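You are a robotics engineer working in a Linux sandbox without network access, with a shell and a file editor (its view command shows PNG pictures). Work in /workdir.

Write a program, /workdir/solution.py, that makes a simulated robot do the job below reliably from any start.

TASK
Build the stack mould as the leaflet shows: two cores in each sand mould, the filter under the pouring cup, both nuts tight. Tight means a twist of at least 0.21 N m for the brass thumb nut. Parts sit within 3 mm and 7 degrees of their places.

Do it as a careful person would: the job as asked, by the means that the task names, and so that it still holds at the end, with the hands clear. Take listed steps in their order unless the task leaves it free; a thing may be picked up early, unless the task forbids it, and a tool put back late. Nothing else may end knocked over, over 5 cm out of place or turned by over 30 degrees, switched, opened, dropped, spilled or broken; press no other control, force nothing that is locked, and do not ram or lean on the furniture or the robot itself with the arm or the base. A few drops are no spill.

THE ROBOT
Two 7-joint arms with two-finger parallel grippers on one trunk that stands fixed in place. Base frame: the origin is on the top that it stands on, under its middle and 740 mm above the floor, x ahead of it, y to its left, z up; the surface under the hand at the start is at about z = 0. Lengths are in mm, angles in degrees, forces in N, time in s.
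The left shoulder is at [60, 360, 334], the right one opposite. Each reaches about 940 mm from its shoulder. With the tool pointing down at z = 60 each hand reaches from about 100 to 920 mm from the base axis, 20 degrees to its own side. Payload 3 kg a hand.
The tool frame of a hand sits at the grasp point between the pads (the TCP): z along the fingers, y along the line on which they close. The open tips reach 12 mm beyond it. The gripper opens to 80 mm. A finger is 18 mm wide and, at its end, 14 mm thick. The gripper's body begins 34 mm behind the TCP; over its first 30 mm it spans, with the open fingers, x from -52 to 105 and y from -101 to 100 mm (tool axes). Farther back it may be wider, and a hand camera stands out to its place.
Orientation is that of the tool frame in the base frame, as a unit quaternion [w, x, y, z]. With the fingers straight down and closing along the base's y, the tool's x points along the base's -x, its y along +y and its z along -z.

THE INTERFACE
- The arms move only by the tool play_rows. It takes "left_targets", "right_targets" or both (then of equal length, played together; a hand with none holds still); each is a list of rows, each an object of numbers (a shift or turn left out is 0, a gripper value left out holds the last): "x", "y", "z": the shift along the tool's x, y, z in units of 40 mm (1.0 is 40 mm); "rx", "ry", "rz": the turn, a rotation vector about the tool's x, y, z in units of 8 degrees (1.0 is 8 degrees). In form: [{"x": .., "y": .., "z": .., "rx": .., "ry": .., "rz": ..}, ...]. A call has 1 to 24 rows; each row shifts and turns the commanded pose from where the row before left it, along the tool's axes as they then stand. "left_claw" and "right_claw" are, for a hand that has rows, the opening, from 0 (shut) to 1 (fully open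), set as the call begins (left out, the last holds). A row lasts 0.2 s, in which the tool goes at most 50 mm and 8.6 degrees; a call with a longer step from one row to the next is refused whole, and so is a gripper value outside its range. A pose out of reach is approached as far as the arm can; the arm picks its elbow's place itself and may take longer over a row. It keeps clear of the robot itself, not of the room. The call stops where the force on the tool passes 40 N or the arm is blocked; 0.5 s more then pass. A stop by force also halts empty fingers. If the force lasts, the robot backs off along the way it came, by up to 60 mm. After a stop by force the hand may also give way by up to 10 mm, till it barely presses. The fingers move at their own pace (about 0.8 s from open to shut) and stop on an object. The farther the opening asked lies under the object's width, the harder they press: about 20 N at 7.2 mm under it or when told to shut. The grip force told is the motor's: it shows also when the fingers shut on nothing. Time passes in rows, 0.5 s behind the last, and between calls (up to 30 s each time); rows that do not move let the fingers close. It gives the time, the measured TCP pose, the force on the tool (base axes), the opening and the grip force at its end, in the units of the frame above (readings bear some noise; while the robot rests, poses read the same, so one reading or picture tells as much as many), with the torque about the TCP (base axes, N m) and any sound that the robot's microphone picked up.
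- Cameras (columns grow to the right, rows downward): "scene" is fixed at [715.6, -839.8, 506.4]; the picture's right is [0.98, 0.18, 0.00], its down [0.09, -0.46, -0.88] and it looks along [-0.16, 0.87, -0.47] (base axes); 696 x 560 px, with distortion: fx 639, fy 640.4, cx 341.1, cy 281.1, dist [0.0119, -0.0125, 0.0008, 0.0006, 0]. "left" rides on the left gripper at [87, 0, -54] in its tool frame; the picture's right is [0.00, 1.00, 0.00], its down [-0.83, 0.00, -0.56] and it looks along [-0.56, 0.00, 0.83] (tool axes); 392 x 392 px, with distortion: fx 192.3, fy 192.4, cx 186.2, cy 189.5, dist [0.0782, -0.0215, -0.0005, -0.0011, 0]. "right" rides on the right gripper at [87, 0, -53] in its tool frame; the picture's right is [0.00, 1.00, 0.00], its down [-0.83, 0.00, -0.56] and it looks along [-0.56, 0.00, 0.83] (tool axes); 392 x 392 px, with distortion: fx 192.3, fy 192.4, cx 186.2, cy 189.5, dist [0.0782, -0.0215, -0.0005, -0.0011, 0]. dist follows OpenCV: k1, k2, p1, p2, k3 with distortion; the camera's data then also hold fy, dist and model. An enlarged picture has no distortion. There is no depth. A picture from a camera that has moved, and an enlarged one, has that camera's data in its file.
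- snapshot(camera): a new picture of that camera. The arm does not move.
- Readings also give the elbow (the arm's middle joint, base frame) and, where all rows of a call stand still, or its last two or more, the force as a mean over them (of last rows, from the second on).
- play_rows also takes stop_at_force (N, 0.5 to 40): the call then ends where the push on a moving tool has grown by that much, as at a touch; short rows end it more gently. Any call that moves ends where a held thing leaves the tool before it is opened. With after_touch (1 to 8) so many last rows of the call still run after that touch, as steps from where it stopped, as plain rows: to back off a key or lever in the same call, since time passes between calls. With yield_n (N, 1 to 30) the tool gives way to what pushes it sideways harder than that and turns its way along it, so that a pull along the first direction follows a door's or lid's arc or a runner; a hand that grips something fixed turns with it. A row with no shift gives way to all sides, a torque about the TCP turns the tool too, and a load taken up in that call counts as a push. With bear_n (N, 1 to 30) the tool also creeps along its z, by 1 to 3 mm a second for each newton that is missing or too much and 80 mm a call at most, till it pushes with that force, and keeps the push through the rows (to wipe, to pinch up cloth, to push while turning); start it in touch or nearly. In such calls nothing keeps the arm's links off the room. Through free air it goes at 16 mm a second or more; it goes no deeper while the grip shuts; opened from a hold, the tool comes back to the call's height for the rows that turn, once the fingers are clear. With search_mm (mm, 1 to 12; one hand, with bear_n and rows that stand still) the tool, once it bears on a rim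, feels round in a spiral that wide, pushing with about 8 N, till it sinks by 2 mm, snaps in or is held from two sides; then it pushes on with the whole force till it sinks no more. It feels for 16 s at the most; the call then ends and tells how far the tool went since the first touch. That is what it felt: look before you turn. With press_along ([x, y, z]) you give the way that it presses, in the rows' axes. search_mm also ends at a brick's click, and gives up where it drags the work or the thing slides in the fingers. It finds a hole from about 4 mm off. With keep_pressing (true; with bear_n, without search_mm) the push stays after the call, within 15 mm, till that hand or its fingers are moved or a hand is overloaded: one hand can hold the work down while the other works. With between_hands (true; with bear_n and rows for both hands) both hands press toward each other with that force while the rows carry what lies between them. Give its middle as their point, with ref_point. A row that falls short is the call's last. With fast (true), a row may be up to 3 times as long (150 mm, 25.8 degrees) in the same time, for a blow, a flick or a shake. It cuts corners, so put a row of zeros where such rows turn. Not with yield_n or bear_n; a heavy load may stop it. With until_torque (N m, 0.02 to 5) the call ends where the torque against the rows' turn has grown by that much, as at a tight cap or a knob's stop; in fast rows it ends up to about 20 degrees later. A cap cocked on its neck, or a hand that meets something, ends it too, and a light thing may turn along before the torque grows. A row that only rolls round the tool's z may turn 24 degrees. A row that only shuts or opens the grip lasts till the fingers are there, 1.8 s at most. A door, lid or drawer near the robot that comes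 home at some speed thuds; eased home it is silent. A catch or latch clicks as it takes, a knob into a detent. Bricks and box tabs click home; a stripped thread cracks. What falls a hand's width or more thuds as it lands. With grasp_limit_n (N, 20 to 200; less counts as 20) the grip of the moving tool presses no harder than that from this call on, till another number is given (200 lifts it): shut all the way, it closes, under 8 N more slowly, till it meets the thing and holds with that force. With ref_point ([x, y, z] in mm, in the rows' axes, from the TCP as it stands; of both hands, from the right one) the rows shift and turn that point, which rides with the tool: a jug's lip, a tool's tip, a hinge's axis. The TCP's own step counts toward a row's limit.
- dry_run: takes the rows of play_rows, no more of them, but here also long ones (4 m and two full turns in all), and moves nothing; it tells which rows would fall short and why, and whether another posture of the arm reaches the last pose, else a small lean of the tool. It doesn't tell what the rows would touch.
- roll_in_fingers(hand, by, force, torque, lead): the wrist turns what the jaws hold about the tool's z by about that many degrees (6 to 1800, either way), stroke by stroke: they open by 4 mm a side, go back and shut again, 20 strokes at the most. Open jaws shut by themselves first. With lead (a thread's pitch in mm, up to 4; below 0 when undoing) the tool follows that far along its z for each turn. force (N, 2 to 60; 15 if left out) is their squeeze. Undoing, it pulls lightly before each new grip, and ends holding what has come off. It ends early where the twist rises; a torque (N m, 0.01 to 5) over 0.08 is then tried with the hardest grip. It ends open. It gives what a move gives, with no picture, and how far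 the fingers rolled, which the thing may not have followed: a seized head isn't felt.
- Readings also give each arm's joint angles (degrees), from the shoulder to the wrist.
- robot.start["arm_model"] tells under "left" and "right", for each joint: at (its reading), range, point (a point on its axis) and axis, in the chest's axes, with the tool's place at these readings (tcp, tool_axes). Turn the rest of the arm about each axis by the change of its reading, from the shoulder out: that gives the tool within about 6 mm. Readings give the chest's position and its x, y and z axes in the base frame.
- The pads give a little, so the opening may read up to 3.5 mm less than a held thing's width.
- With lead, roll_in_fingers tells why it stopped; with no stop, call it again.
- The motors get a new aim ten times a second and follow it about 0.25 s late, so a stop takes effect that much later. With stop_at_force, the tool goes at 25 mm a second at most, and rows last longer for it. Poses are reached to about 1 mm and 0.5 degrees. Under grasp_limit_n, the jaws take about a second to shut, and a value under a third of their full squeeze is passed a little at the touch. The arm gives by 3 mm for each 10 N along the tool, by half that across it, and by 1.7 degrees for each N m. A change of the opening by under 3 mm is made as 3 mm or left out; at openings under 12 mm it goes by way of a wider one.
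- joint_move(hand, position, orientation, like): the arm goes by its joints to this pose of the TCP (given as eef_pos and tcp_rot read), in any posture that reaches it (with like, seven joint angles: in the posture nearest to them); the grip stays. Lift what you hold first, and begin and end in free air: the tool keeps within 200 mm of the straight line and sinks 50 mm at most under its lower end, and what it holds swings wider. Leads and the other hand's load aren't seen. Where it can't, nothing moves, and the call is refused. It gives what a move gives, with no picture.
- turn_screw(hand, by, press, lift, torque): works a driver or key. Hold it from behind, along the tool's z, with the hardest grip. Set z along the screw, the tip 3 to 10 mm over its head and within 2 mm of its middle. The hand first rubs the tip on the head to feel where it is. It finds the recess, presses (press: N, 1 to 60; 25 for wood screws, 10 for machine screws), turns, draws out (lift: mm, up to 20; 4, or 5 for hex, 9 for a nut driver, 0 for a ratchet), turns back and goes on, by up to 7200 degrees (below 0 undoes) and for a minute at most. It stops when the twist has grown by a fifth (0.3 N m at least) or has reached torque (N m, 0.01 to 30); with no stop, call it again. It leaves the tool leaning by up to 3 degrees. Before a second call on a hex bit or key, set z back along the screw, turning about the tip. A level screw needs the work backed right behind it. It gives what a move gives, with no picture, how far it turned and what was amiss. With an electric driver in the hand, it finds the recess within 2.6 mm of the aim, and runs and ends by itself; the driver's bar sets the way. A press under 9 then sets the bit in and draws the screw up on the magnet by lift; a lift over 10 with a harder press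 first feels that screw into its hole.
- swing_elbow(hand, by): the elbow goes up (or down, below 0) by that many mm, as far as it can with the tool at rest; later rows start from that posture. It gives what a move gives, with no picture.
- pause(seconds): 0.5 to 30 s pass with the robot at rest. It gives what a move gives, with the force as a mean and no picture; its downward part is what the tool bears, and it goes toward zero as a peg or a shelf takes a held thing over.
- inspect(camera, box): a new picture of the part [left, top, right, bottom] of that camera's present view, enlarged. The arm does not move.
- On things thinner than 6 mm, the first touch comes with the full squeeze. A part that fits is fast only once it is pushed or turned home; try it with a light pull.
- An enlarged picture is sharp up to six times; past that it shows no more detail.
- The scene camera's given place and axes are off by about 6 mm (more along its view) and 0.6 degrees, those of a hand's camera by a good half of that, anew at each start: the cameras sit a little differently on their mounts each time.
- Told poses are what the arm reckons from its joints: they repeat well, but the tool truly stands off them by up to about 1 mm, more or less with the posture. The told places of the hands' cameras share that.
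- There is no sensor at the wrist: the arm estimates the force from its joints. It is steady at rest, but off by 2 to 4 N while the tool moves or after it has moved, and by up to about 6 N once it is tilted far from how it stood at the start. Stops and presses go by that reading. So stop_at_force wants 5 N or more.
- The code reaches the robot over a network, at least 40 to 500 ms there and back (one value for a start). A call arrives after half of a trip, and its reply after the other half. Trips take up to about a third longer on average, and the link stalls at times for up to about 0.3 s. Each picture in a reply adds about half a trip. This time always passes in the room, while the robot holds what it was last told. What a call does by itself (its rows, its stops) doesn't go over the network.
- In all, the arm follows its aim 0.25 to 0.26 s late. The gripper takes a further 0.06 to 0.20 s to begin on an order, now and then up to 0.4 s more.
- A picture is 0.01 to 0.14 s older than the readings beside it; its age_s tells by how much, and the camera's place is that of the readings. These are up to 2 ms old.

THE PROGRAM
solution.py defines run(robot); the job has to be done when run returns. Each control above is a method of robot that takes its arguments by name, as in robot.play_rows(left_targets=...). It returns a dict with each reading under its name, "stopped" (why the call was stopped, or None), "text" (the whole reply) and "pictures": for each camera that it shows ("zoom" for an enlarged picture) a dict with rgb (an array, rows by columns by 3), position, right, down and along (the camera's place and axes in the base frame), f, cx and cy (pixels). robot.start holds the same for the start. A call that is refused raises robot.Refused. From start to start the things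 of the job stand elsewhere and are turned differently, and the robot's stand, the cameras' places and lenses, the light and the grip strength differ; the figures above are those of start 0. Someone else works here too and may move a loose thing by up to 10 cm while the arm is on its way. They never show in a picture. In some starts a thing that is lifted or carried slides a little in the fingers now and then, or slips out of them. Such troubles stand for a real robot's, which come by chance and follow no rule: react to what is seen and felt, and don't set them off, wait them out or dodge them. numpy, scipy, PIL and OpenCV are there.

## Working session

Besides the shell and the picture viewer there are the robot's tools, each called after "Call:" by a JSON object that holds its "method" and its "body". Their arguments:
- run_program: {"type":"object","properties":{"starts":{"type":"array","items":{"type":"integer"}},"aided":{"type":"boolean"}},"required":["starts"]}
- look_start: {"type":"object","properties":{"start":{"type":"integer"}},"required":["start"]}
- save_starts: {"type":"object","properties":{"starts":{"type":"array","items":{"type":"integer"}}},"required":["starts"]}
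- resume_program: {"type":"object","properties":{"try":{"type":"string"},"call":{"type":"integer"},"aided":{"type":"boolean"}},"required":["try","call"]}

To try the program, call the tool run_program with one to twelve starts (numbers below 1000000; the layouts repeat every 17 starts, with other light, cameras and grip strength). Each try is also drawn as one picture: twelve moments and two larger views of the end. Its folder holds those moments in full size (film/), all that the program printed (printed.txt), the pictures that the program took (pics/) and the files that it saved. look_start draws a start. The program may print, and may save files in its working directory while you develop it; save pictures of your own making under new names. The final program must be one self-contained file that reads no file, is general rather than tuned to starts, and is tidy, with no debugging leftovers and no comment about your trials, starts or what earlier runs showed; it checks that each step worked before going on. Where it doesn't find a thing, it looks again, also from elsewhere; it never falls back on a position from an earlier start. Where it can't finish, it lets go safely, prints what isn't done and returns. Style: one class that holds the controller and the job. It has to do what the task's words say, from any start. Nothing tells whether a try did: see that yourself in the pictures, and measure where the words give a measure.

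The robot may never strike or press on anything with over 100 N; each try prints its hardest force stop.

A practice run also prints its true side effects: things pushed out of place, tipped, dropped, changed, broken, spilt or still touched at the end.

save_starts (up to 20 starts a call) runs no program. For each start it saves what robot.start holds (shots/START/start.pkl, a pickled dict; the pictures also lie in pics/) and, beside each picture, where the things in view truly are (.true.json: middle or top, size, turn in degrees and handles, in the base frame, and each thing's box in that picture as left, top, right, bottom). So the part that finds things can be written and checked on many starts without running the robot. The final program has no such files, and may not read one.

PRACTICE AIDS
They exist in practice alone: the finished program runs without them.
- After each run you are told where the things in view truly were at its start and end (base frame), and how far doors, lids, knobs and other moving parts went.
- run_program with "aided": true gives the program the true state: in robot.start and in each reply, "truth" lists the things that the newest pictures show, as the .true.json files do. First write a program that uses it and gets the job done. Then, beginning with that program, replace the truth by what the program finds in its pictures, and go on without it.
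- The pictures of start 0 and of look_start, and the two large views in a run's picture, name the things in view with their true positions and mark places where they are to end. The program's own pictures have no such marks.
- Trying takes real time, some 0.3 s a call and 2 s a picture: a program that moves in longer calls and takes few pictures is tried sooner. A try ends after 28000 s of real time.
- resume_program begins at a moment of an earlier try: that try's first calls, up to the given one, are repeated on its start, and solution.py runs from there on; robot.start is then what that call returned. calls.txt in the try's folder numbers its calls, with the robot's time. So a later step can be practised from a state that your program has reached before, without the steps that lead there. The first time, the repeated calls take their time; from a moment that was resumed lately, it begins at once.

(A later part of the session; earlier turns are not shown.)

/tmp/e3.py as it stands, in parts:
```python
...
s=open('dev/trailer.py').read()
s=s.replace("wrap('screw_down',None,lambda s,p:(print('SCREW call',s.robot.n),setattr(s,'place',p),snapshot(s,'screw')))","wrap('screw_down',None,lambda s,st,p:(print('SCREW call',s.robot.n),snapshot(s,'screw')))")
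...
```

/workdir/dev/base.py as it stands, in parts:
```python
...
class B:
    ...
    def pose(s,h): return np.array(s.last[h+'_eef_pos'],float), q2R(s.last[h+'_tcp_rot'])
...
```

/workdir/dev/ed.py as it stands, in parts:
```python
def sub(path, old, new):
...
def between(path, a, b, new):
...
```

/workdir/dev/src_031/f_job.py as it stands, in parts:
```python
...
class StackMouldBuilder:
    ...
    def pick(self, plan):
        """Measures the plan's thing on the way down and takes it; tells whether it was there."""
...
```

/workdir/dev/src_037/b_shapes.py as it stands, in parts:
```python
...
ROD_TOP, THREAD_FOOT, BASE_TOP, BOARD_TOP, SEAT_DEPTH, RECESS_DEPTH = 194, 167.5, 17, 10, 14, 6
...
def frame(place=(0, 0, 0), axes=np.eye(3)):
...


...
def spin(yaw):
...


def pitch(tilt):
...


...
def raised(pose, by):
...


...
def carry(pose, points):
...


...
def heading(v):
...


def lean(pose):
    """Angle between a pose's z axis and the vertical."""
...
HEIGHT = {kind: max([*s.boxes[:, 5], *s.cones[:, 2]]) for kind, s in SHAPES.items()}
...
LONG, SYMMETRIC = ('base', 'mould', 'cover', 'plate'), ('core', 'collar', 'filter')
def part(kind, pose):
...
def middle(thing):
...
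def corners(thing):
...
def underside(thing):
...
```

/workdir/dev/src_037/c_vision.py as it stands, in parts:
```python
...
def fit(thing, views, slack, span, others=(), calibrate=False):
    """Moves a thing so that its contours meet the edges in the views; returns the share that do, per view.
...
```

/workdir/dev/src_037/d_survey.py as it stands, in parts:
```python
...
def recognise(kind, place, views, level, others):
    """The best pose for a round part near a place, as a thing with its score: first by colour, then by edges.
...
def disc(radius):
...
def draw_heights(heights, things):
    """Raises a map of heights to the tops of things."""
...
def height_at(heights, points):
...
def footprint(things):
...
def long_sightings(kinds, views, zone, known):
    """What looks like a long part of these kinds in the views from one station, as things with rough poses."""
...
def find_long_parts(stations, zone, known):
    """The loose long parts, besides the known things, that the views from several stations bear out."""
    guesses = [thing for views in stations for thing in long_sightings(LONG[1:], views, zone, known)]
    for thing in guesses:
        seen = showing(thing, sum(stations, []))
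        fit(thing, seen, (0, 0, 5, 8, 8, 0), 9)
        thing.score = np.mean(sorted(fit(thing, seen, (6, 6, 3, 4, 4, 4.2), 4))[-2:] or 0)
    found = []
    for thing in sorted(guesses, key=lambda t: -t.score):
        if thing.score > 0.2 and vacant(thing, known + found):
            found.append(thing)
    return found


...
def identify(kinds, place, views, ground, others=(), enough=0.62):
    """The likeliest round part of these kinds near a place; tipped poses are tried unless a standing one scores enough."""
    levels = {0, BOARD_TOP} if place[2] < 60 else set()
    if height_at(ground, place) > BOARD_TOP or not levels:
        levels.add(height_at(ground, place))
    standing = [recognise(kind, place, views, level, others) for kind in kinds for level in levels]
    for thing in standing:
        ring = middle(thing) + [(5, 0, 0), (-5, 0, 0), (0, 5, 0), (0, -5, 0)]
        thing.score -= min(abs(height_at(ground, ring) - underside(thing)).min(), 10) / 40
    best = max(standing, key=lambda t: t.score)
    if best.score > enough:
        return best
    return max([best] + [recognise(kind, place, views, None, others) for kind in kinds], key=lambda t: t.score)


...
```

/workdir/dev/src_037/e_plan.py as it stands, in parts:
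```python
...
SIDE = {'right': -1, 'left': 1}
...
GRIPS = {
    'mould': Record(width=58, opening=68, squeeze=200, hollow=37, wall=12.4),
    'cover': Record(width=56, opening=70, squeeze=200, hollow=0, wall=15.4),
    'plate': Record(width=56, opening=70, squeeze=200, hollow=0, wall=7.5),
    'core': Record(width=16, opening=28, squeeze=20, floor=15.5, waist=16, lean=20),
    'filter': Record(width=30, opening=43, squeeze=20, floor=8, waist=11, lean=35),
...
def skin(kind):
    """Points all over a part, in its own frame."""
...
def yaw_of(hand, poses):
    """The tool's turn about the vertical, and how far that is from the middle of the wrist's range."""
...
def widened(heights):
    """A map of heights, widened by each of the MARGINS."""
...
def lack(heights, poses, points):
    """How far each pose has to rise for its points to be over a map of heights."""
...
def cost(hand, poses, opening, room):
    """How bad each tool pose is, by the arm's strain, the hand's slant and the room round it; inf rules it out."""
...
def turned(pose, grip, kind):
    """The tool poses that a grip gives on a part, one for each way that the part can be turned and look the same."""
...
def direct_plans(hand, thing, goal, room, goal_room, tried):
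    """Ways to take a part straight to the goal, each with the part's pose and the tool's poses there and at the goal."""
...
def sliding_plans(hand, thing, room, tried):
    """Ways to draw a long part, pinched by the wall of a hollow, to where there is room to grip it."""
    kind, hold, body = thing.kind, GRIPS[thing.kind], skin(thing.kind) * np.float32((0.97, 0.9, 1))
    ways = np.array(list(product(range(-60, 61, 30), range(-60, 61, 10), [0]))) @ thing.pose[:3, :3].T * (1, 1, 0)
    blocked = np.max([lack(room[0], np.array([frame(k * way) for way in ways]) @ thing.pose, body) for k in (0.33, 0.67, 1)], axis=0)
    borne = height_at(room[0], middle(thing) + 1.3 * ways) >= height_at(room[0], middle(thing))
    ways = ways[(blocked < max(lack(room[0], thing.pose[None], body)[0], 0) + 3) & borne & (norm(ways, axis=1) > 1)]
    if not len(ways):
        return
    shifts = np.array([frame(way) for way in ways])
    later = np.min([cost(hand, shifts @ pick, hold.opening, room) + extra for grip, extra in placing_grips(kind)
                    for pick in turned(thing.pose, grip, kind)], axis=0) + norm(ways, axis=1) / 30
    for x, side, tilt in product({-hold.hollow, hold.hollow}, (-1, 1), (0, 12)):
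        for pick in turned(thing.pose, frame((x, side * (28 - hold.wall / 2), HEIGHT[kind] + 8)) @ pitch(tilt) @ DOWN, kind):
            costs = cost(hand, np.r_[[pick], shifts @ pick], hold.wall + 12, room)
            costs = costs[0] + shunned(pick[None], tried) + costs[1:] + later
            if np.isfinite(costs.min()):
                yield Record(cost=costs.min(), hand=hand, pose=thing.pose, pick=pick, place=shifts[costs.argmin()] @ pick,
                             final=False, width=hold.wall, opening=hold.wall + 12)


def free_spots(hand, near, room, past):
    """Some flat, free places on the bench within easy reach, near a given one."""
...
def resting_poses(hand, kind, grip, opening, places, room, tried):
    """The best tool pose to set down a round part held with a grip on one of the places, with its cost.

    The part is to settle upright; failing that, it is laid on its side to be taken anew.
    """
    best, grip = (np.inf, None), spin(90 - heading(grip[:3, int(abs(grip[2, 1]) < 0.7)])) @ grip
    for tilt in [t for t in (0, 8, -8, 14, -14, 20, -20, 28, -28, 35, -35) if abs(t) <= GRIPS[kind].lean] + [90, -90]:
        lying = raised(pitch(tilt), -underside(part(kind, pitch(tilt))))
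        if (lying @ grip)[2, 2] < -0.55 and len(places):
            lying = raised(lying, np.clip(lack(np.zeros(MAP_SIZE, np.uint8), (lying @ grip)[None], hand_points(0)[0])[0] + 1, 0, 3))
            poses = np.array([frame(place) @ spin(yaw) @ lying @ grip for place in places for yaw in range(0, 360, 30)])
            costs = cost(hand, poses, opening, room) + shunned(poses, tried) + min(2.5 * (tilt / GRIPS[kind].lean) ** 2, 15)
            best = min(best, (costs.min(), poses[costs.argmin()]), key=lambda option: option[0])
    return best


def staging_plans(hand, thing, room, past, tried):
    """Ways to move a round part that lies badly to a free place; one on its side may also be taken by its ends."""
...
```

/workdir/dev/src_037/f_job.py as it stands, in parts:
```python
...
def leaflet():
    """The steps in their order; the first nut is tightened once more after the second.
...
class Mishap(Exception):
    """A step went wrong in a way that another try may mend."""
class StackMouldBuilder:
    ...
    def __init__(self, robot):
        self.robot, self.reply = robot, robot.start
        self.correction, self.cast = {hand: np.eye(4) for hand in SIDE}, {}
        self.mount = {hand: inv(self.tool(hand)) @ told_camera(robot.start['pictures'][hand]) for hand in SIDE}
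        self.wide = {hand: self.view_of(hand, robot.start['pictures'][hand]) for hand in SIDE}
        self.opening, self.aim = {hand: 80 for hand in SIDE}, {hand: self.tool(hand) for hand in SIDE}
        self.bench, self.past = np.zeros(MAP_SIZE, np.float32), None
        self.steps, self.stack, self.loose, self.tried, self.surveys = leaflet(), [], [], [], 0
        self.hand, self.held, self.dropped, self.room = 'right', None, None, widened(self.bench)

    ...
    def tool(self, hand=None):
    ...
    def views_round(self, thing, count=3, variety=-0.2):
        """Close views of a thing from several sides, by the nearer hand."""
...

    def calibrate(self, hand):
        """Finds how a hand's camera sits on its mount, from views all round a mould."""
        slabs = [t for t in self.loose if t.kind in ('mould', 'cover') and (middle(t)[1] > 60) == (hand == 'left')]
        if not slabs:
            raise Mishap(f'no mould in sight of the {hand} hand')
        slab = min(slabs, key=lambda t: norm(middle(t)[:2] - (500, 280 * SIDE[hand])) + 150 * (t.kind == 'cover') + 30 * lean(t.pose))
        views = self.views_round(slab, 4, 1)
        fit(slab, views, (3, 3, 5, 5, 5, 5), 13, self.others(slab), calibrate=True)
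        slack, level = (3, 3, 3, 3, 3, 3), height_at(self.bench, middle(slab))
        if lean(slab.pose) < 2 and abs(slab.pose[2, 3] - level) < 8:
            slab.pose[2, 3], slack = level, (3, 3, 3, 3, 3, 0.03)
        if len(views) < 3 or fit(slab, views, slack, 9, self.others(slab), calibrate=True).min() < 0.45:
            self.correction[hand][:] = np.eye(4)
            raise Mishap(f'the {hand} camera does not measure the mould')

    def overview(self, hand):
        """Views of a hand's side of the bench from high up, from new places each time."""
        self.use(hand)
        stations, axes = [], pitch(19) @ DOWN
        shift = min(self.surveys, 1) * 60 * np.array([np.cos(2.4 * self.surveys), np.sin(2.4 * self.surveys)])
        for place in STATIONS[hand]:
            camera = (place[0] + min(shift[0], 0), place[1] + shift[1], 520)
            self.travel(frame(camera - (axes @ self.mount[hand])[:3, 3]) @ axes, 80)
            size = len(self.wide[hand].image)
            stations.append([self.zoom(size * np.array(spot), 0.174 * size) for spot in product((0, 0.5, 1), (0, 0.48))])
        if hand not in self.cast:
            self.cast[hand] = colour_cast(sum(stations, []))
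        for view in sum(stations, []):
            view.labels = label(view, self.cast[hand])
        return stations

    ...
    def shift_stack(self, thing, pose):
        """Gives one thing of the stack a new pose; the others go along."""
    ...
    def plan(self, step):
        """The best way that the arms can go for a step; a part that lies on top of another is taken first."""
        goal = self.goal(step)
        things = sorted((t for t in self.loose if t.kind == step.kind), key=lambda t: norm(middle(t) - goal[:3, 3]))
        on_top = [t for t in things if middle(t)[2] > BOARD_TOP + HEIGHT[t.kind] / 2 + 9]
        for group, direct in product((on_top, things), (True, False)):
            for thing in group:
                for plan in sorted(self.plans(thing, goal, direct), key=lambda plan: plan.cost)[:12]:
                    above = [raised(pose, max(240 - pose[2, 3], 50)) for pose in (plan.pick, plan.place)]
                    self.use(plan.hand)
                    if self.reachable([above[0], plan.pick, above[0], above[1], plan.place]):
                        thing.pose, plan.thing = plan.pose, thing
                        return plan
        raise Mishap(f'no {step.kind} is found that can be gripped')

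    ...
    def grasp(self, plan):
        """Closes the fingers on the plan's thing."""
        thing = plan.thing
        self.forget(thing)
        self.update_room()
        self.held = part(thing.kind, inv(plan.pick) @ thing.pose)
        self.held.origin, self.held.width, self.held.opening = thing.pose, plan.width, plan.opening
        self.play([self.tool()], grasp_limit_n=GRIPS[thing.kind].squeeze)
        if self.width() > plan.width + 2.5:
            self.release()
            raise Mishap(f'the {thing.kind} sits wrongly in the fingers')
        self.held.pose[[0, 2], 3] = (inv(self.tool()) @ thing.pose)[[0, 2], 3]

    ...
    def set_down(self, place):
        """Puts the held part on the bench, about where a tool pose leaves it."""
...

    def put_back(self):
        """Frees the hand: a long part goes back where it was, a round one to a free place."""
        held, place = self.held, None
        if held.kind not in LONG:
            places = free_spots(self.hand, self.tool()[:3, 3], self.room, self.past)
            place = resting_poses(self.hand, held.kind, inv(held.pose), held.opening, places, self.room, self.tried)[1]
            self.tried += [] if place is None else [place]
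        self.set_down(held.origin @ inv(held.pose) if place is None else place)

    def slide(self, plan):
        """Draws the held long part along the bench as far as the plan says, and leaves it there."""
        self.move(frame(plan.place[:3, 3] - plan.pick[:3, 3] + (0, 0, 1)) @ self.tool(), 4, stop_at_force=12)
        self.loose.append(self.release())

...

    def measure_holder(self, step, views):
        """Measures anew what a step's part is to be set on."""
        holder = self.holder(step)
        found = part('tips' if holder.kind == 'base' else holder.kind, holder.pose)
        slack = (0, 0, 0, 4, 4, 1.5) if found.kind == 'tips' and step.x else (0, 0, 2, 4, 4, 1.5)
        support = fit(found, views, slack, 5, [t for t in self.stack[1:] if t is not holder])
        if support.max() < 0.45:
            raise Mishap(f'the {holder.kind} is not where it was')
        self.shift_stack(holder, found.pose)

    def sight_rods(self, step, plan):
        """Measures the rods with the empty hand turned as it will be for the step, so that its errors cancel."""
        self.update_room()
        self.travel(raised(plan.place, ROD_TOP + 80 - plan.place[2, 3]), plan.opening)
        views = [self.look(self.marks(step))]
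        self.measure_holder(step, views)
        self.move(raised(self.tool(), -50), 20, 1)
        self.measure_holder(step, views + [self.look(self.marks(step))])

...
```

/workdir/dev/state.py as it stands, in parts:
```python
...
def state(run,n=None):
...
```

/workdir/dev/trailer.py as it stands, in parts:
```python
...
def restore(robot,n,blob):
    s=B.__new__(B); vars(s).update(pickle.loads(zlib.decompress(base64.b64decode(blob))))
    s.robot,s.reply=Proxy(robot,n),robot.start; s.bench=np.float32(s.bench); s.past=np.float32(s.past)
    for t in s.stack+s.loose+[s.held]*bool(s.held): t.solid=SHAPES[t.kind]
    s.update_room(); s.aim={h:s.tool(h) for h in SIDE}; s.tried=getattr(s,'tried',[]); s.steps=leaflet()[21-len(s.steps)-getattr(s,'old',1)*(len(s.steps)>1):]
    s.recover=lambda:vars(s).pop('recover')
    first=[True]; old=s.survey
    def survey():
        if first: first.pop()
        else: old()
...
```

View /tmp/m2.png

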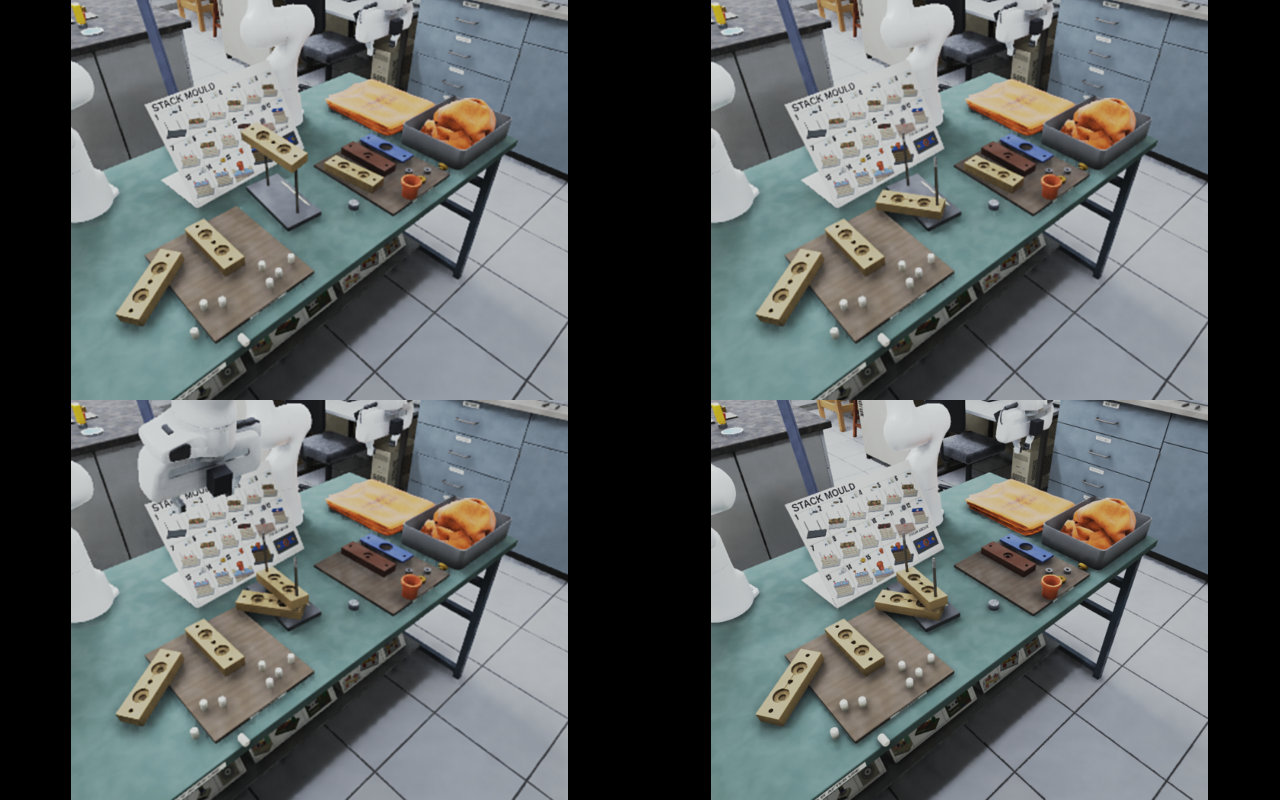

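```bash
cd /workdir && cat > /tmp/e1.py <<'E'
exec(open('dev/ed.py').read())
between(F,"    def calibrate(self, hand):","    def overview(self, hand):",'''    def calibrate(self, hand):
        """Finds how a hand's camera sits on its mount, from views all round a mould, if possible one that lies flat."""
        slabs = [t for t in self.loose if t.kind in ('mould', 'cover') and (middle(t)[1] > 60) == (hand == 'left')]
        slabs.sort(key=lambda t: norm(middle(t)[:2] - (500, 280 * SIDE[hand])) + 150 * (t.kind == 'cover') + 30 * lean(t.pose))
        for slab in slabs:
            views, others = self.views_round(slab, 4, 1), self.others(slab)
            fit(slab, views, (3, 3, 5, 5, 5, 5), 13, others, calibrate=True)
            level = height_at(self.bench, middle(slab))
            flat = lean(slab.pose) < 2 and abs(slab.pose[2, 3] - level) < 8
            if flat:
                slab.pose[2, 3] = level
            if len(views) > 2 and (flat or slab is slabs[-1]) \\
                    and fit(slab, views, (3, 3, 3, 3, 3, 0.03 if flat else 3), 9, others, calibrate=True).min() > 0.45:
                return
            self.correction[hand][:] = np.eye(4)
        raise Mishap(f'the {hand} camera does not measure a mould')

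''')
between(F,"    def measure_holder(self, step, views):","    def sight_rods(",'''    def measure_holder(self, step, views):
        """Measures anew what a step's part is to be set on; unless that fits well, it is also sought close by."""
        holder, tries = self.holder(step), []
        kind, others = 'tips' if holder.kind == 'base' else holder.kind, [t for t in self.stack[1:] if t is not holder]
        slack = (0, 0, 0, 4, 4, 1.5) if kind == 'tips' and step.x else (0, 0, 2, 4, 4, 1.5)
        for x, y in product((0, -5, 5), repeat=2):
            tries.append(part(kind, frame((x, y, holder.level - holder.pose[2, 3])) @ holder.pose))
            tries[-1].score = fit(tries[-1], views, slack, 5, others).max() - 0.05 * (len(tries) > 1)
            if tries[-1].score > 0.7:
                break
        found = max(tries, key=lambda t: t.score)
        if found.score < 0.45:
            raise Mishap(f'the {holder.kind} is not where it was')
        self.shift_stack(holder, found.pose)

''')
sub(F,"""        on_top = [t for t in things if middle(t)[2] > BOARD_TOP + HEIGHT[t.kind] / 2 + 9]
""","""        on_top = [t for t in things if middle(t)[2] > BOARD_TOP + HEIGHT[t.kind] / 2 + 9
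                  or height_at(footprint(self.stack), carry(t.pose, skin(t.kind))).any()]
""")
sub(F,"""        self.held.origin, self.held.width, self.held.opening = thing.pose, plan.width, plan.opening
""","""        self.held.width, self.held.opening = plan.width, plan.opening
        if not height_at(footprint(self.stack), middle(thing)):
            self.origin = thing.pose
""")
sub(F,"self.set_down(held.origin @ inv(held.pose) if place is None else place)","self.set_down(self.origin @ inv(held.pose) if place is None else place)")
sub(F,"a long part goes back where it was, a round one","a long part goes back to its place on the bench, a round one")
sub(F,"self.hand, self.held, self.dropped, self.room = 'right', None, None, widened(self.bench)","self.hand, self.held, self.origin, self.dropped, self.room = 'right', None, None, None, widened(self.bench)")
sub(P,"ways = ways[(blocked < max(lack(room[0], thing.pose[None], body)[0], 0) + 3)","ways = ways[(blocked < np.clip(lack(room[0], thing.pose[None], body)[0], 0, 40) + 3)")
sub(P,"+ [90, -90]:","+ [90, -90, 105, -105]:")
sub(P,"min(2.5 * (tilt / GRIPS[kind].lean) ** 2, 15)","min(2.5 * (tilt / GRIPS[kind].lean) ** 2, abs(tilt) / 6)")
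sub(D,'''    """The loose long parts, besides the known things, that the views from several stations bear out."""
    guesses = [thing for views in stations for thing in long_sightings(LONG[1:], views, zone, known)]
''','''    """The loose long parts, besides the known things, that the views from several stations bear out."""
    screens = [t for t in known if t.kind != 'base']
    guesses = [thing for views in stations for thing in long_sightings(LONG[1:], views, zone, screens)]
''')
sub(D,'''    return max([best] + [recognise(kind, place, views, None, others) for kind in kinds], key=lambda t: t.score)
''','''    tipped = [recognise(kind, place, views, None, others) for kind in kinds]
    for thing in tipped:
        thing.score -= np.clip(height_at(ground, corners(thing)).min() - underside(thing) - 2, 0, 5) / 20
    return max([best] + tipped, key=lambda t: t.score)
''')
E
python /tmp/e1.py && cat dev/ed.py && cat dev/t_plan.py && cat dev/state.py && cat dev/mk.py
```

```text
def sub(path, old, new):
    s=open(path).read(); assert s.count(old)==1,(path,old[:70],s.count(old))
    open(path,'w').write(s.replace(old,new))
def between(path, a, b, new):
    s=open(path).read(); i=s.index(a); j=s.index(b,i) if b else len(s)
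    open(path,'w').write(s[:i]+new+s[j:])
B,C,D,P,F=['/workdir/src/'+n for n in ('b_shapes.py','c_vision.py','d_survey.py','e_plan.py','f_job.py')]
exec(open('/workdir/dev/vis.py').read())
STEP={'mould':(0,17),'core':(37,31),'cover':(0,129),'filter':(0,147),'plate':(0,153),'collar':(75,161),'nut':(75,173),'cup':(0,153)}
def info(h,p): return f"{p[:3,3].round()} tw {yaw_of(h,p)[1]:.0f} tilt {np.degrees(np.arcsin(p[2,0])):.0f} roll {np.degrees(np.arcsin(p[2,1])):.0f}"
def layout(s):
    S,past,bench,F=pickle.load(open(f'/tmp/sv{s}.pkl','rb'))
    bench=bench_heights(S,past,[f for f in F if f.kind in LONG and f.score>0.4])
    want=dict(base=1,mould=4,cover=1,plate=1,core=8,filter=1,collar=2,nut=2,cup=1)
    for f in F:
        if f.kind in ('core','filter') and middle(f)[0]>750 and middle(f)[1]>0: f.kind='collar'; f.solid=SHAPES['collar']; f.pose=frame((*middle(f)[:2],10))
    F=[f for k,n in want.items() for f in sorted([f for f in F if f.kind==k and (height_at(widened(bench)[-1],middle(f))<50)],key=lambda f:-f.score)[:n]]
    for f in F:
        if f.kind=='core':
            t=min([t for t in truth(s) if t['name']=='white core'],key=lambda t:norm(middle(f)-t['centre']))
            if norm(middle(f)-t['centre'])<20: f.pose=frame(t['centre'])@spin(t['yaw']-90)@pitch(t['tilt'])@frame((0,0,-12))
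    return past,bench,F
if __name__=='__main__':
  for s in map(int,sys.argv[1:]):
    s%=17
    past,bench,F=layout(s); base=F[0]; print('==',s); t0=time.time()
    done=[base]; left=F[1:]
    for n,step in enumerate(leaflet()):
      goal=base.pose@frame((step.x,0,step.z))
      for k in range(3):
        things=sorted((t for t in left if t.kind==step.kind),key=lambda t:norm(middle(t)-goal[:3,3])); P=[]
        for staging in (0,1):
            for t in things:
                room=widened(draw_heights(bench,done+[f for f in left if f is not t]))
                if not staging: P=[p for h in SIDE for p in direct_plans(h,t,goal,room,widened(draw_heights(bench,left)) if t.kind=='mould' else room,[])]
                else: P=[p for h in SIDE for p in (sliding_plans(h,t,room,[]) if t.kind in LONG else staging_plans(h,t,room,past,[]))]
                if P: break
            if P: break
        if not P:
            print(' ',n+1,'NONE',step.kind,[desc(t) for t in things]); left=[f for f in left if not things or f is not things[0]]; break
        p=min(P,key=lambda p:p.cost)
        if p.cost>6.5 or not p.final: print(f'  {n+1} {t.kind} lean {lean(t.pose):.0f} {p.hand[0]} {"" if p.final else "STAGE"} c{p.cost:.1f}',info(p.hand,p.pick),'->',info(p.hand,p.place))
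        if p.final: left=[f for f in left if f is not t]; break
        t.pose=p.place@inv(p.pick)@p.pose
        if lean(t.pose)<60: t.pose=frame((*middle(t)[:2],height_at(bench,middle(t))))
      done.append(part(step.kind,goal))
exec(open('/workdir/dev/vis.py').read())
import zlib
def states(run): return pickle.load(open(glob.glob(f'/workdir/runs/{run}*')[0]+'/states.pkl','rb'))
def state(run,n=None):
    S=states(run); n=max(k for k in S if n is None or k<=n)
    d=Record(**pickle.loads(zlib.decompress(S[n][1]))); d.bench=np.float32(d.bench); d.past=np.float32(d.past); d.call=n
    for t in d.stack+d.loose: t.solid=SHAPES[t.kind]
    return d
def mapimg(d,scale=0.6):
    h=draw_heights(d.bench,d.stack+d.loose)
    im=cv2.applyColorMap(np.uint8(np.sqrt(h.clip(0,280)/280)*255),cv2.COLORMAP_TURBO)[...,::-1].copy()
    im[d.past>0]//=2
    for x in range(0,1100,100): cv2.line(im,(0,x),(20,x),(255,255,255),2); cv2.putText(im,str(x),(22,x+8),0,0.8,(255,255,255),2)
    for y in range(0,1500,100): cv2.putText(im,str(y-700),(y-25,1090),0,0.8,(255,255,255),2)
    return cv2.resize(im,None,fx=scale,fy=scale,interpolation=cv2.INTER_AREA)
if __name__=='__main__' and sys.argv[0].endswith('state.py'):
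    mont([mapimg(state(*(a.split(':')[0],int(a.split(':')[1])) if ':' in a else (a,)),0.5) for a in sys.argv[1:]],'/tmp/m.png',2,1)
"""mk.py [final] | [exp=file] [resume=RUNDIR:CALL]"""
import sys,glob,pickle,base64
a=dict(x.split('=',1) if '=' in x else (x,1) for x in sys.argv[1:])
s=''.join(open(f).read() for f in sorted(glob.glob('/workdir/src/[a-z]_*.py')))
if 'final' not in a:
    s+=open('/workdir/dev/trailer.py').read()
    if 'exp' in a: s+=open(a['exp']).read()
    if 'resume' in a:
        d,n=a['resume'].split(':'); S=pickle.load(open(f'/workdir/runs/{d}/states.pkl','rb'))
        s+=f"\nRESUME=({int(n)},{base64.b64encode(S[int(n)][1])!r})\n"
open('/workdir/solution.py','w').write(s); compile(s,'solution.py','exec'); print(len(s.splitlines()),'lines')
```

```bash
cd /workdir && cat > /tmp/e2.py <<'E'
exec(open('dev/ed.py').read())
sub(D,"np.clip(height_at(ground, corners(thing)).min() - underside(thing) - 2, 0, 5) / 20","np.clip(height_at(ground, corners(thing)).min(initial=BOARD_TOP) - underside(thing) - 2, 0, 5) / 20")
between(F,"    def put_back(self):","    def slide(self, plan):",'''    def put_back(self):
        """Frees the hand: a long part goes back to its place on the bench, a round one to a free place."""
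        held, place = self.held, None
        if held.kind not in LONG:
            places = free_spots(self.hand, self.tool()[:3, 3], self.room, self.past)
            place = resting_poses(self.hand, held.kind, inv(held.pose), held.opening, places, self.room, self.tried)[1]
        if place is None:
            places = turned(self.origin, inv(held.pose), held.kind)
            place = places[cost(self.hand, places, held.opening, self.room).clip(max=99).argmin()]
        self.tried += [place] * (held.kind not in LONG)
        self.set_down(place)

''')
E
python /tmp/e2.py; cat > dev/t_flip.py <<'E'
exec(open('/workdir/dev/state.py').read())
def info(h,p): return f"{p[:3,3].round()} tw {yaw_of(h,p)[1]:.0f} tilt {np.degrees(np.arcsin(p[2,0])):.0f} roll {np.degrees(np.arcsin(p[2,1])):.0f}"
run,kind=sys.argv[1:3]; d=state(run); rng=np.random.default_rng(0)
step=[s for s in leaflet() if s.kind==kind][0]
goal=frame((0,0,0))@d.stack[0].pose@frame((step.x,0,step.z))
stack=[t for t in d.stack if t.level<step.z or (t.kind=='filter' and kind!='filter')]
room=widened(draw_heights(d.bench,stack))
for n in range(int(sys.argv[3])):
    while True:
        p=np.array([rng.uniform(350,820),rng.uniform(-300,500),0])
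        if height_at(room[-1],p)<=10 and height_at(d.past,p)<-30 and height_at(room[-1],p)==height_at(cv2.erode(d.bench,disc(20)),p): break
    tip=float(sys.argv[4]); pose=frame(p)@spin(rng.uniform(0,360))@pitch(tip); t=part(kind,pose); t.pose=raised(pose,height_at(d.bench,p)-underside(t))
    out=f'{p[:2].round()} '
    for k in range(3):
        P=[q for h in SIDE for q in direct_plans(h,t,goal,room,room,[])] or [q for h in SIDE for q in staging_plans(h,t,room,d.past,[])]
        if not P: out+='NONE'; break
        q=min(P,key=lambda q:q.cost)
        if q.final: out+='ok'; break
        t.pose=q.place@inv(q.pick)@q.pose; a=lean(t.pose); g=height_at(d.bench,middle(t))
        out+=f'| {q.hand[0]} c{q.cost:.1f} w{q.width:.0f} tilt {np.degrees(np.arcsin(q.pick[2,0])):.0f}>{np.degrees(np.arcsin(q.place[2,0])):.0f} lean {a:.0f} gap {underside(t)-g:.1f} '
        m=middle(t); t.pose=frame((*m[:2],0))@spin(heading(t.pose[:3,2]))@pitch(0 if a<60 else 90); t.pose=raised(t.pose,g-underside(t))
    print(out)
E
(python dev/t_flip.py 037_start111 nut 5 180 > /tmp/f1 2>&1 & python dev/t_flip.py 037_start111 cup 5 180 > /tmp/f2 2>&1 & python dev/t_flip.py 037_start102 cup 5 98 >/tmp/f3 2>&1 & python dev/t_flip.py 037_start102 nut 5 90 >/tmp/f4 2>&1 & python dev/t_flip.py 037_start102 filter 5 90 >/tmp/f5 2>&1 & python dev/t_flip.py 037_start102 collar 5 90 >/tmp/f6 2>&1 & wait); tail /tmp/f[1-6]
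```

```text
==> /tmp/f1 <==
[732. 430.] | l c30.6 w29 tilt -24>51 lean 105 gap 0.1 | l c6.7 w29 tilt -14>48 lean 28 gap 0.0 | l c1.8 w29 tilt 20>20 lean 0 gap -0.0 
[693. 135.] | l c25.3 w29 tilt 48>-27 lean 105 gap 0.0 | l c4.2 w29 tilt 42>-28 lean 20 gap -0.0 ok
[756. 133.] | l c26.0 w29 tilt 48>-27 lean 105 gap -0.0 | l c4.2 w29 tilt 42>-28 lean 20 gap -0.0 ok
[408. 236.] NONE
[639.   7.] | r c24.2 w29 tilt -24>51 lean 105 gap 0.2 | r c4.7 w29 tilt -22>48 lean 20 gap 0.0 ok

==> /tmp/f2 <==
[732. 430.] | l c22.8 w56 tilt -20>55 lean 105 gap 0.1 | l c9.7 w56 tilt -21>54 lean 14 gap 0.0 ok
[693. 135.] | l c21.5 w56 tilt -20>55 lean 105 gap 0.1 | l c10.5 w56 tilt -21>54 lean 14 gap 0.0 ok
[756. 133.] | l c21.3 w56 tilt -20>55 lean 105 gap 0.1 | l c10.5 w56 tilt -21>54 lean 14 gap 0.0 ok
[408. 236.] NONE
[639.   7.] | r c21.4 w56 tilt -20>55 lean 105 gap -0.0 | l c7.9 w56 tilt 50>-40 lean 0 gap -0.0 ok

==> /tmp/f3 <==
[635. 284.] | l c6.3 w56 tilt -30>54 lean 14 gap 0.0 ok
[604. -60.] | r c17.0 w56 tilt -14>-22 lean 90 gap -0.0 | r c4.1 w56 tilt 46>-44 lean 0 gap 0.0 ok
[639.   7.] | l c11.1 w56 tilt -29>54 lean 14 gap 0.0 ok
[656. 251.] | l c6.1 w56 tilt -30>54 lean 14 gap 0.0 ok
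[413. 277.] | l c17.2 w56 tilt 14>22 lean 90 gap 0.0 | l c7.8 w56 tilt -26>50 lean 14 gap 0.0 ok

==> /tmp/f4 <==
[635. 284.] | l c4.5 w29 tilt -22>48 lean 20 gap -0.0 ok
[604. -60.] | r c17.1 w29 tilt -10>-10 lean 90 gap 0.0 | r c4.8 w29 tilt 38>-32 lean 20 gap -0.0 ok
[639.   7.] | l c4.7 w29 tilt -22>48 lean 20 gap -0.0 ok
[656. 251.] | l c4.4 w29 tilt -22>48 lean 20 gap 0.0 ok
[413. 277.] | l c9.7 w29 tilt -25>44 lean 20 gap 0.0 ok

==> /tmp/f5 <==
[635. 284.] | l c4.0 w30 tilt -30>46 lean 14 gap 0.0 ok
[604. -60.] | r c4.7 w30 tilt -22>48 lean 20 gap 0.0 ok
[639.   7.] | l c4.4 w30 tilt -22>48 lean 20 gap 0.0 ok
[656. 251.] | l c4.0 w30 tilt 42>-28 lean 20 gap 0.0 ok
[413. 277.] | l c4.3 w30 tilt 42>-20 lean 28 gap 0.0 ok

==> /tmp/f6 <==
[635. 284.] | l c4.2 w22 tilt -26>44 lean 20 gap 0.9 ok
[604. -60.] | r c4.8 w22 tilt -22>40 lean 28 gap -0.0 ok
[639.   7.] | l c4.4 w22 tilt -22>48 lean 20 gap 1.1 ok
[656. 251.] | l c4.1 w22 tilt -22>48 lean 20 gap 1.1 ok
[413. 277.] | l c4.5 w22 tilt 46>-24 lean 20 gap -0.0 ok
```

```bash
cd /workdir && python - <<'E'
exec(open('dev/ed.py').read())
sub(P,"+ [90, -90, 105, -105]:","+ [90, -90, 105, -105, 180]:")
sub(P,"    The part is to settle upright; failing that, it is laid on its side to be taken anew.","    The part is to settle upright; failing that, it is laid on its side, or else on its head, to be taken anew.")
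sub('/workdir/dev/trailer.py',"s.tried=getattr(s,'tried',[]);","s.tried=getattr(s,'tried',[]); s.origin=getattr(s,'origin',None);")
E
for d in runs/035_* runs/037_*; do echo -n "${d##*_} "; awk '/STEP 14/{f=1} /STEP 15/{f=0} f' $d/printed.txt | grep "ledge\|seated" | tail -2 | sed -e 's/^ *//' -e 's/yaw.*off/off/' | tr '\n' ' ' | cut -c1-170; grep "confirm.*plate" -m1 $d/printed.txt >/dev/null; echo; done; awk '/STEP 14/{f=1} /STEP 15/{f=0} f' runs/037_start104/printed.txt | sed -e 's/ q\[[^]]*\] sag[-0-9]*//' -e 's/^ *//' | cut -c1-170 | tail -24
```

```text
start68 ledge 6 r0 True h-0.5 seated v170 True filter [474.6  46.3 156. ] off [ 0.2 -0.1 -0.3] sup [0.78] | true [474.0, 46.0, 156.0] 13.0 0 

start69 ledge 6 r0 True h-0.4 seated v330 True filter [414.3  75.1 156.3] off [-0. -0. -0.] sup [0.73] | true [414.0, 75.0, 156.0] 57.0 0 

start71 ledge 6 r0 True h0.1 seated v161 True filter [452.1  48.9 156.2] off [ 0.7 -0.2  0.4] sup [0.77] | true [452.0, 48.0, 156.0] 106.0 0 

start72 ledge 6 r0 True h-0.2 seated v182 True filter [537.7  88.1 156.2] off [ 0.3  0.  -0.3] sup [0.83] | true [537.0, 89.0, 156.0] 89.0 0 

start73 ledge 6 r0 True h-0.0 seated v138 True filter [485.6  45.7 156.7] off [-0.1 -0.1  0.1] sup [0.81] | true [486.0, 46.0, 156.0] -114.0 0 

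start74 ledge 6 r0 True h-0.4 seated v154 True filter [502.2  24.1 156.3] off [ 0.2 -0.2 -0.2] sup [0.75] | true [503.0, 24.0, 156.0] -3.0 0 

start75 ledge 6 r0 True h0.2 seated v135 True filter [452.7  66.  155.8] off [0.5 0.2 0.1] sup [0.82] | true [453.0, 66.0, 156.0] 108.0 0 

start76 ledge 6 r0 True h0.6 seated v185 True filter [429.1  51.9 156. ] off [0.4 0.1 0.3] sup [0.75] | true [429.0, 52.0, 156.0] 74.0 0 

start77 ledge 6 r0 True h0.2 seated v170 True filter [463.6 123.8 156.4] off [ 0.6  0.3 -0.2] sup [0.72] | true [463.0, 124.0, 156.0] 1.0 0 

start80 ledge 6 r0 True h0.9 seated v184 True filter [406.1 122.4 156.8] off [ 0.2 -0.4  0.6] sup [0.77] | true [406.0, 122.0, 157.0] -99.0 0 

start81 ledge 6 r0 True h0.3 seated v150 True filter [528.9 126.5 156. ] off [ 0.4 -0.1 -0.1] sup [0.81] | true [528.0, 127.0, 157.0] 22.0 0 

start82 ledge 6 r0 True h-0.0 seated v135 True filter [505.6  22.8 156.2] off [ 0.1 -0.2 -0. ] sup [0.83] | true [505.0, 23.0, 156.0] 155.0 0 

start102 ledge 6 r0 True h-0.8 seated v176 True filter [475.   47.2 155.8] off [ 0.3 -0.  -0.1] sup [0.82] | true [475.0, 47.0, 156.0] 16.0 0 

start103 ledge 6 r0 True h-0.4 seated v148 True filter [413.6  73.9 156.2] off [-0.1 -0.4 -0.2] sup [0.71] | true [414.0, 74.0, 156.0] 56.0 0 

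start104 ledge 6 r0 True h2.0 seated v150 True filter [447.1  91.8 156.1] off [ 0.1  0.1 -0.2] sup [0.65] | true [447.0, 91.0, 158.0] -164.0 0 

start106 ledge 6 r0 True h0.3 seated v141 True filter [537.8  88.3 156.1] off [-0.1  0.4 -0.1] sup [0.85] | true [537.0, 88.0, 156.0] 89.0 0 

start108 ledge 6 r0 True h1.0 seated v142 True filter [501.9  25.3 156.4] off [-0.   0.2  0.2] sup [0.67] | true [502.0, 25.0, 157.0] 2.0 0 

start110 
start111 ledge 6 r0 True h-0.5 seated v184 True filter [462.5 124.2 156.3] off [ 0.1  0.4 -0.3] sup [0.8] | true [462.0, 124.0, 156.0] 4.0 0 

start112 ledge 6 r0 True h-0.1 seated v189 True filter [435.4  93.6 155.9] off [ 0.2 -0.4 -0.2] sup [0.74] | true [436.0, 94.0, 156.0] 48.0 0 

start113 
start115 ledge 6 r0 True h0.5 seated v159 True filter [528.  126.7 156. ] off [ 0.4 -0.   0.1] sup [0.72] | true [528.0, 127.0, 156.0] 41.0 0 

start117 ledge 6 r0 True h0.6 seated v135 True filter [535.2  46.3 156.4] off [ 0.5 -0.6  0. ] sup [0.67] | true [535.0, 47.0, 157.0] -22.0 0 

start118 ledge 6 r0 True h0.2 seated v178 True filter [526.5  55.9 156.3] off [ 0.2 -0.2  0.1] sup [0.79] | true [526.0, 57.0, 156.0] -164.0 0 

PLAN 1.4s filter [604.9 149.6   9. ] yaw -0.0 lean 0.0 s0.75 left final True w30 c1.5 [605.4 149.2  21. ] tw 24 tilt 7 roll 0 -> [447.4  91.2 168.6] tw 38 tilt 7 roll 0
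#505 t955 l n8 [606.  148.8 139.4] e[ 0.6 -0.4 -0.6] r0.3 F[-0.  1. -2.] M[-0.37 -0.04 -0.04] w42.8 g0.0  
#506 t957 l n5 [604.7 149.   83.5] e[-0.7 -0.2 -0.5] r0.2 F[-2.  0. -0.] M[-0.21 -0.12 -0.12] w42.8 g0.0  
confirm v146 True filter [605. 149.   9.] yaw -0.0 lean 0.0 s0.75 moved [ 0.1 -0.6 -0. ] sup [0.68] | true [605.0, 149.0, 9.0] -164.0 0
#508 t960 l n9 [605.6 148.5  39.1] e[ 0.1 -0.1  0.1] r0.2 F[-1.  0. -1.] M[-0.24 -0.11 -0.06] w42.8 g0.0  
confirm v147 True filter [605.3 149.1   9. ] yaw -0.0 lean 0.0 s0.75 moved [0.3 0.  0. ] sup [0.65 0.6 ] | true [605.0, 149.0, 9.0] -164.0 0
#510 t962 l n2 [605.5 148.1  31.9] e[-0.3 -0.6  0.1] r0.2 F[-1. -0. -1.] M[-0.17 -0.06 -0.01] w42.8 g0.1  
#511 t964 l n4 [606.2 148.9  20.9] e[ 0.4  0.2 -0.1] r0.2 F[-1.  0. -1.] M[-0.27 -0.12 -0.07] w42.8 g0.1  
#512 t965 l n1 [606.2 148.9  21. ] e[0.  0.  0.1] r0.0 F[-0. -1. -0.] M[-0.09 -0.11 -0.19] w28.8 g16.8  
#513 t967 l n3 [606.  148.3  36.6] e[-0.2 -0.6 -0.4] r0.0 F[-1. -1.  1.] M[-0.17 -0.23 -0.07] w28.8 g16.8  
#514 t970 l n12 [448.   92.1 225.1] e[0.5 1.  0.6] r0.2 F[-0. -0. -1.] M[-0.23 -0.1   0.05] w28.8 g17.2  
holder v148 cover [446.7  91.5 141.3] yaw -71.7 lean 0.0 s0.00 moved [-0.17 -0.18 -0.28] sup [0.72] | true [447.0, 92.0, 141.0] 108.0 0
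#516 t972 l n1 [447.4  91.5 224.7] e[0.1 0.6 0.4] r0.2 F[-0.  0. -0.] M[-0.27 -0.06 -0.05] w28.8 g17.1  
#517 t974 l n4 [447.4  91.6 190. ] e[ 0.1  0.7 -0.3] r0.2 F[0. 1. 1.] M[-0.37  0.02 -0.08] w28.8 g17.2  
held v149 turn 0.3 shift [-0.22 -0.09 -0.18] sup [0.63] filter [446.9  91.9 178.2] yaw 0.1 lean 0.4 s0.00 | true [446.0, 92.0, 178.0] -165.0 0
holder v149 cover [447.   91.7 141.2] yaw -71.6 lean 0.0 s0.00 moved [ 0.24  0.21 -0.06] sup [0.73] | true [447.0, 92.0, 141.0] 108.0 0
#519 t976 l n2 [447.4  91.3 182.2] e[-0.1 -0.   0.2] r0.2 F[-0.  1.  2.] M[-0.3  -0.17 -0.04] w28.8 g16.5  
#520 t978 l n1 [447.5  91.  177.3] e[ 0.  -0.3 -0.2] r0.3 F[-1. -0.  1.] M[-0.22 -0.18 -0.09] w28.8 g16.7  
#521 t980 l n6 [447.8  90.8 170. ] e[ 0.3 -0.5  3. ] r0.3 F[-2.  0. -1.] M[-0.13 -0.17  0.04] w28.8 g16.3 stopped in row 6 (left hand): TOUCH 
ledge 6 r0 True h2.0
insert True
#522 t981 l n1 [448.1  90.7 171.3] e[ 0.3 -0.1  1.3] r0.1 F[-1. -1.  0.] M[-0.12 -0.11  0.01] w42.8 g0.1  
#523 t983 l n4 [447.5  91.4 206.4] e[-0.6  0.7  0.1] r0.1 F[-1.  1. -1.] M[-0.34 -0.11 -0.21] w42.8 g0.0  
seated v150 True filter [447.1  91.8 156.1] yaw -71.6 lean 0.0 s0.00 off [ 0.1  0.1 -0.2] sup [0.65] | true [447.0, 91.0, 158.0] -164.0 0
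```

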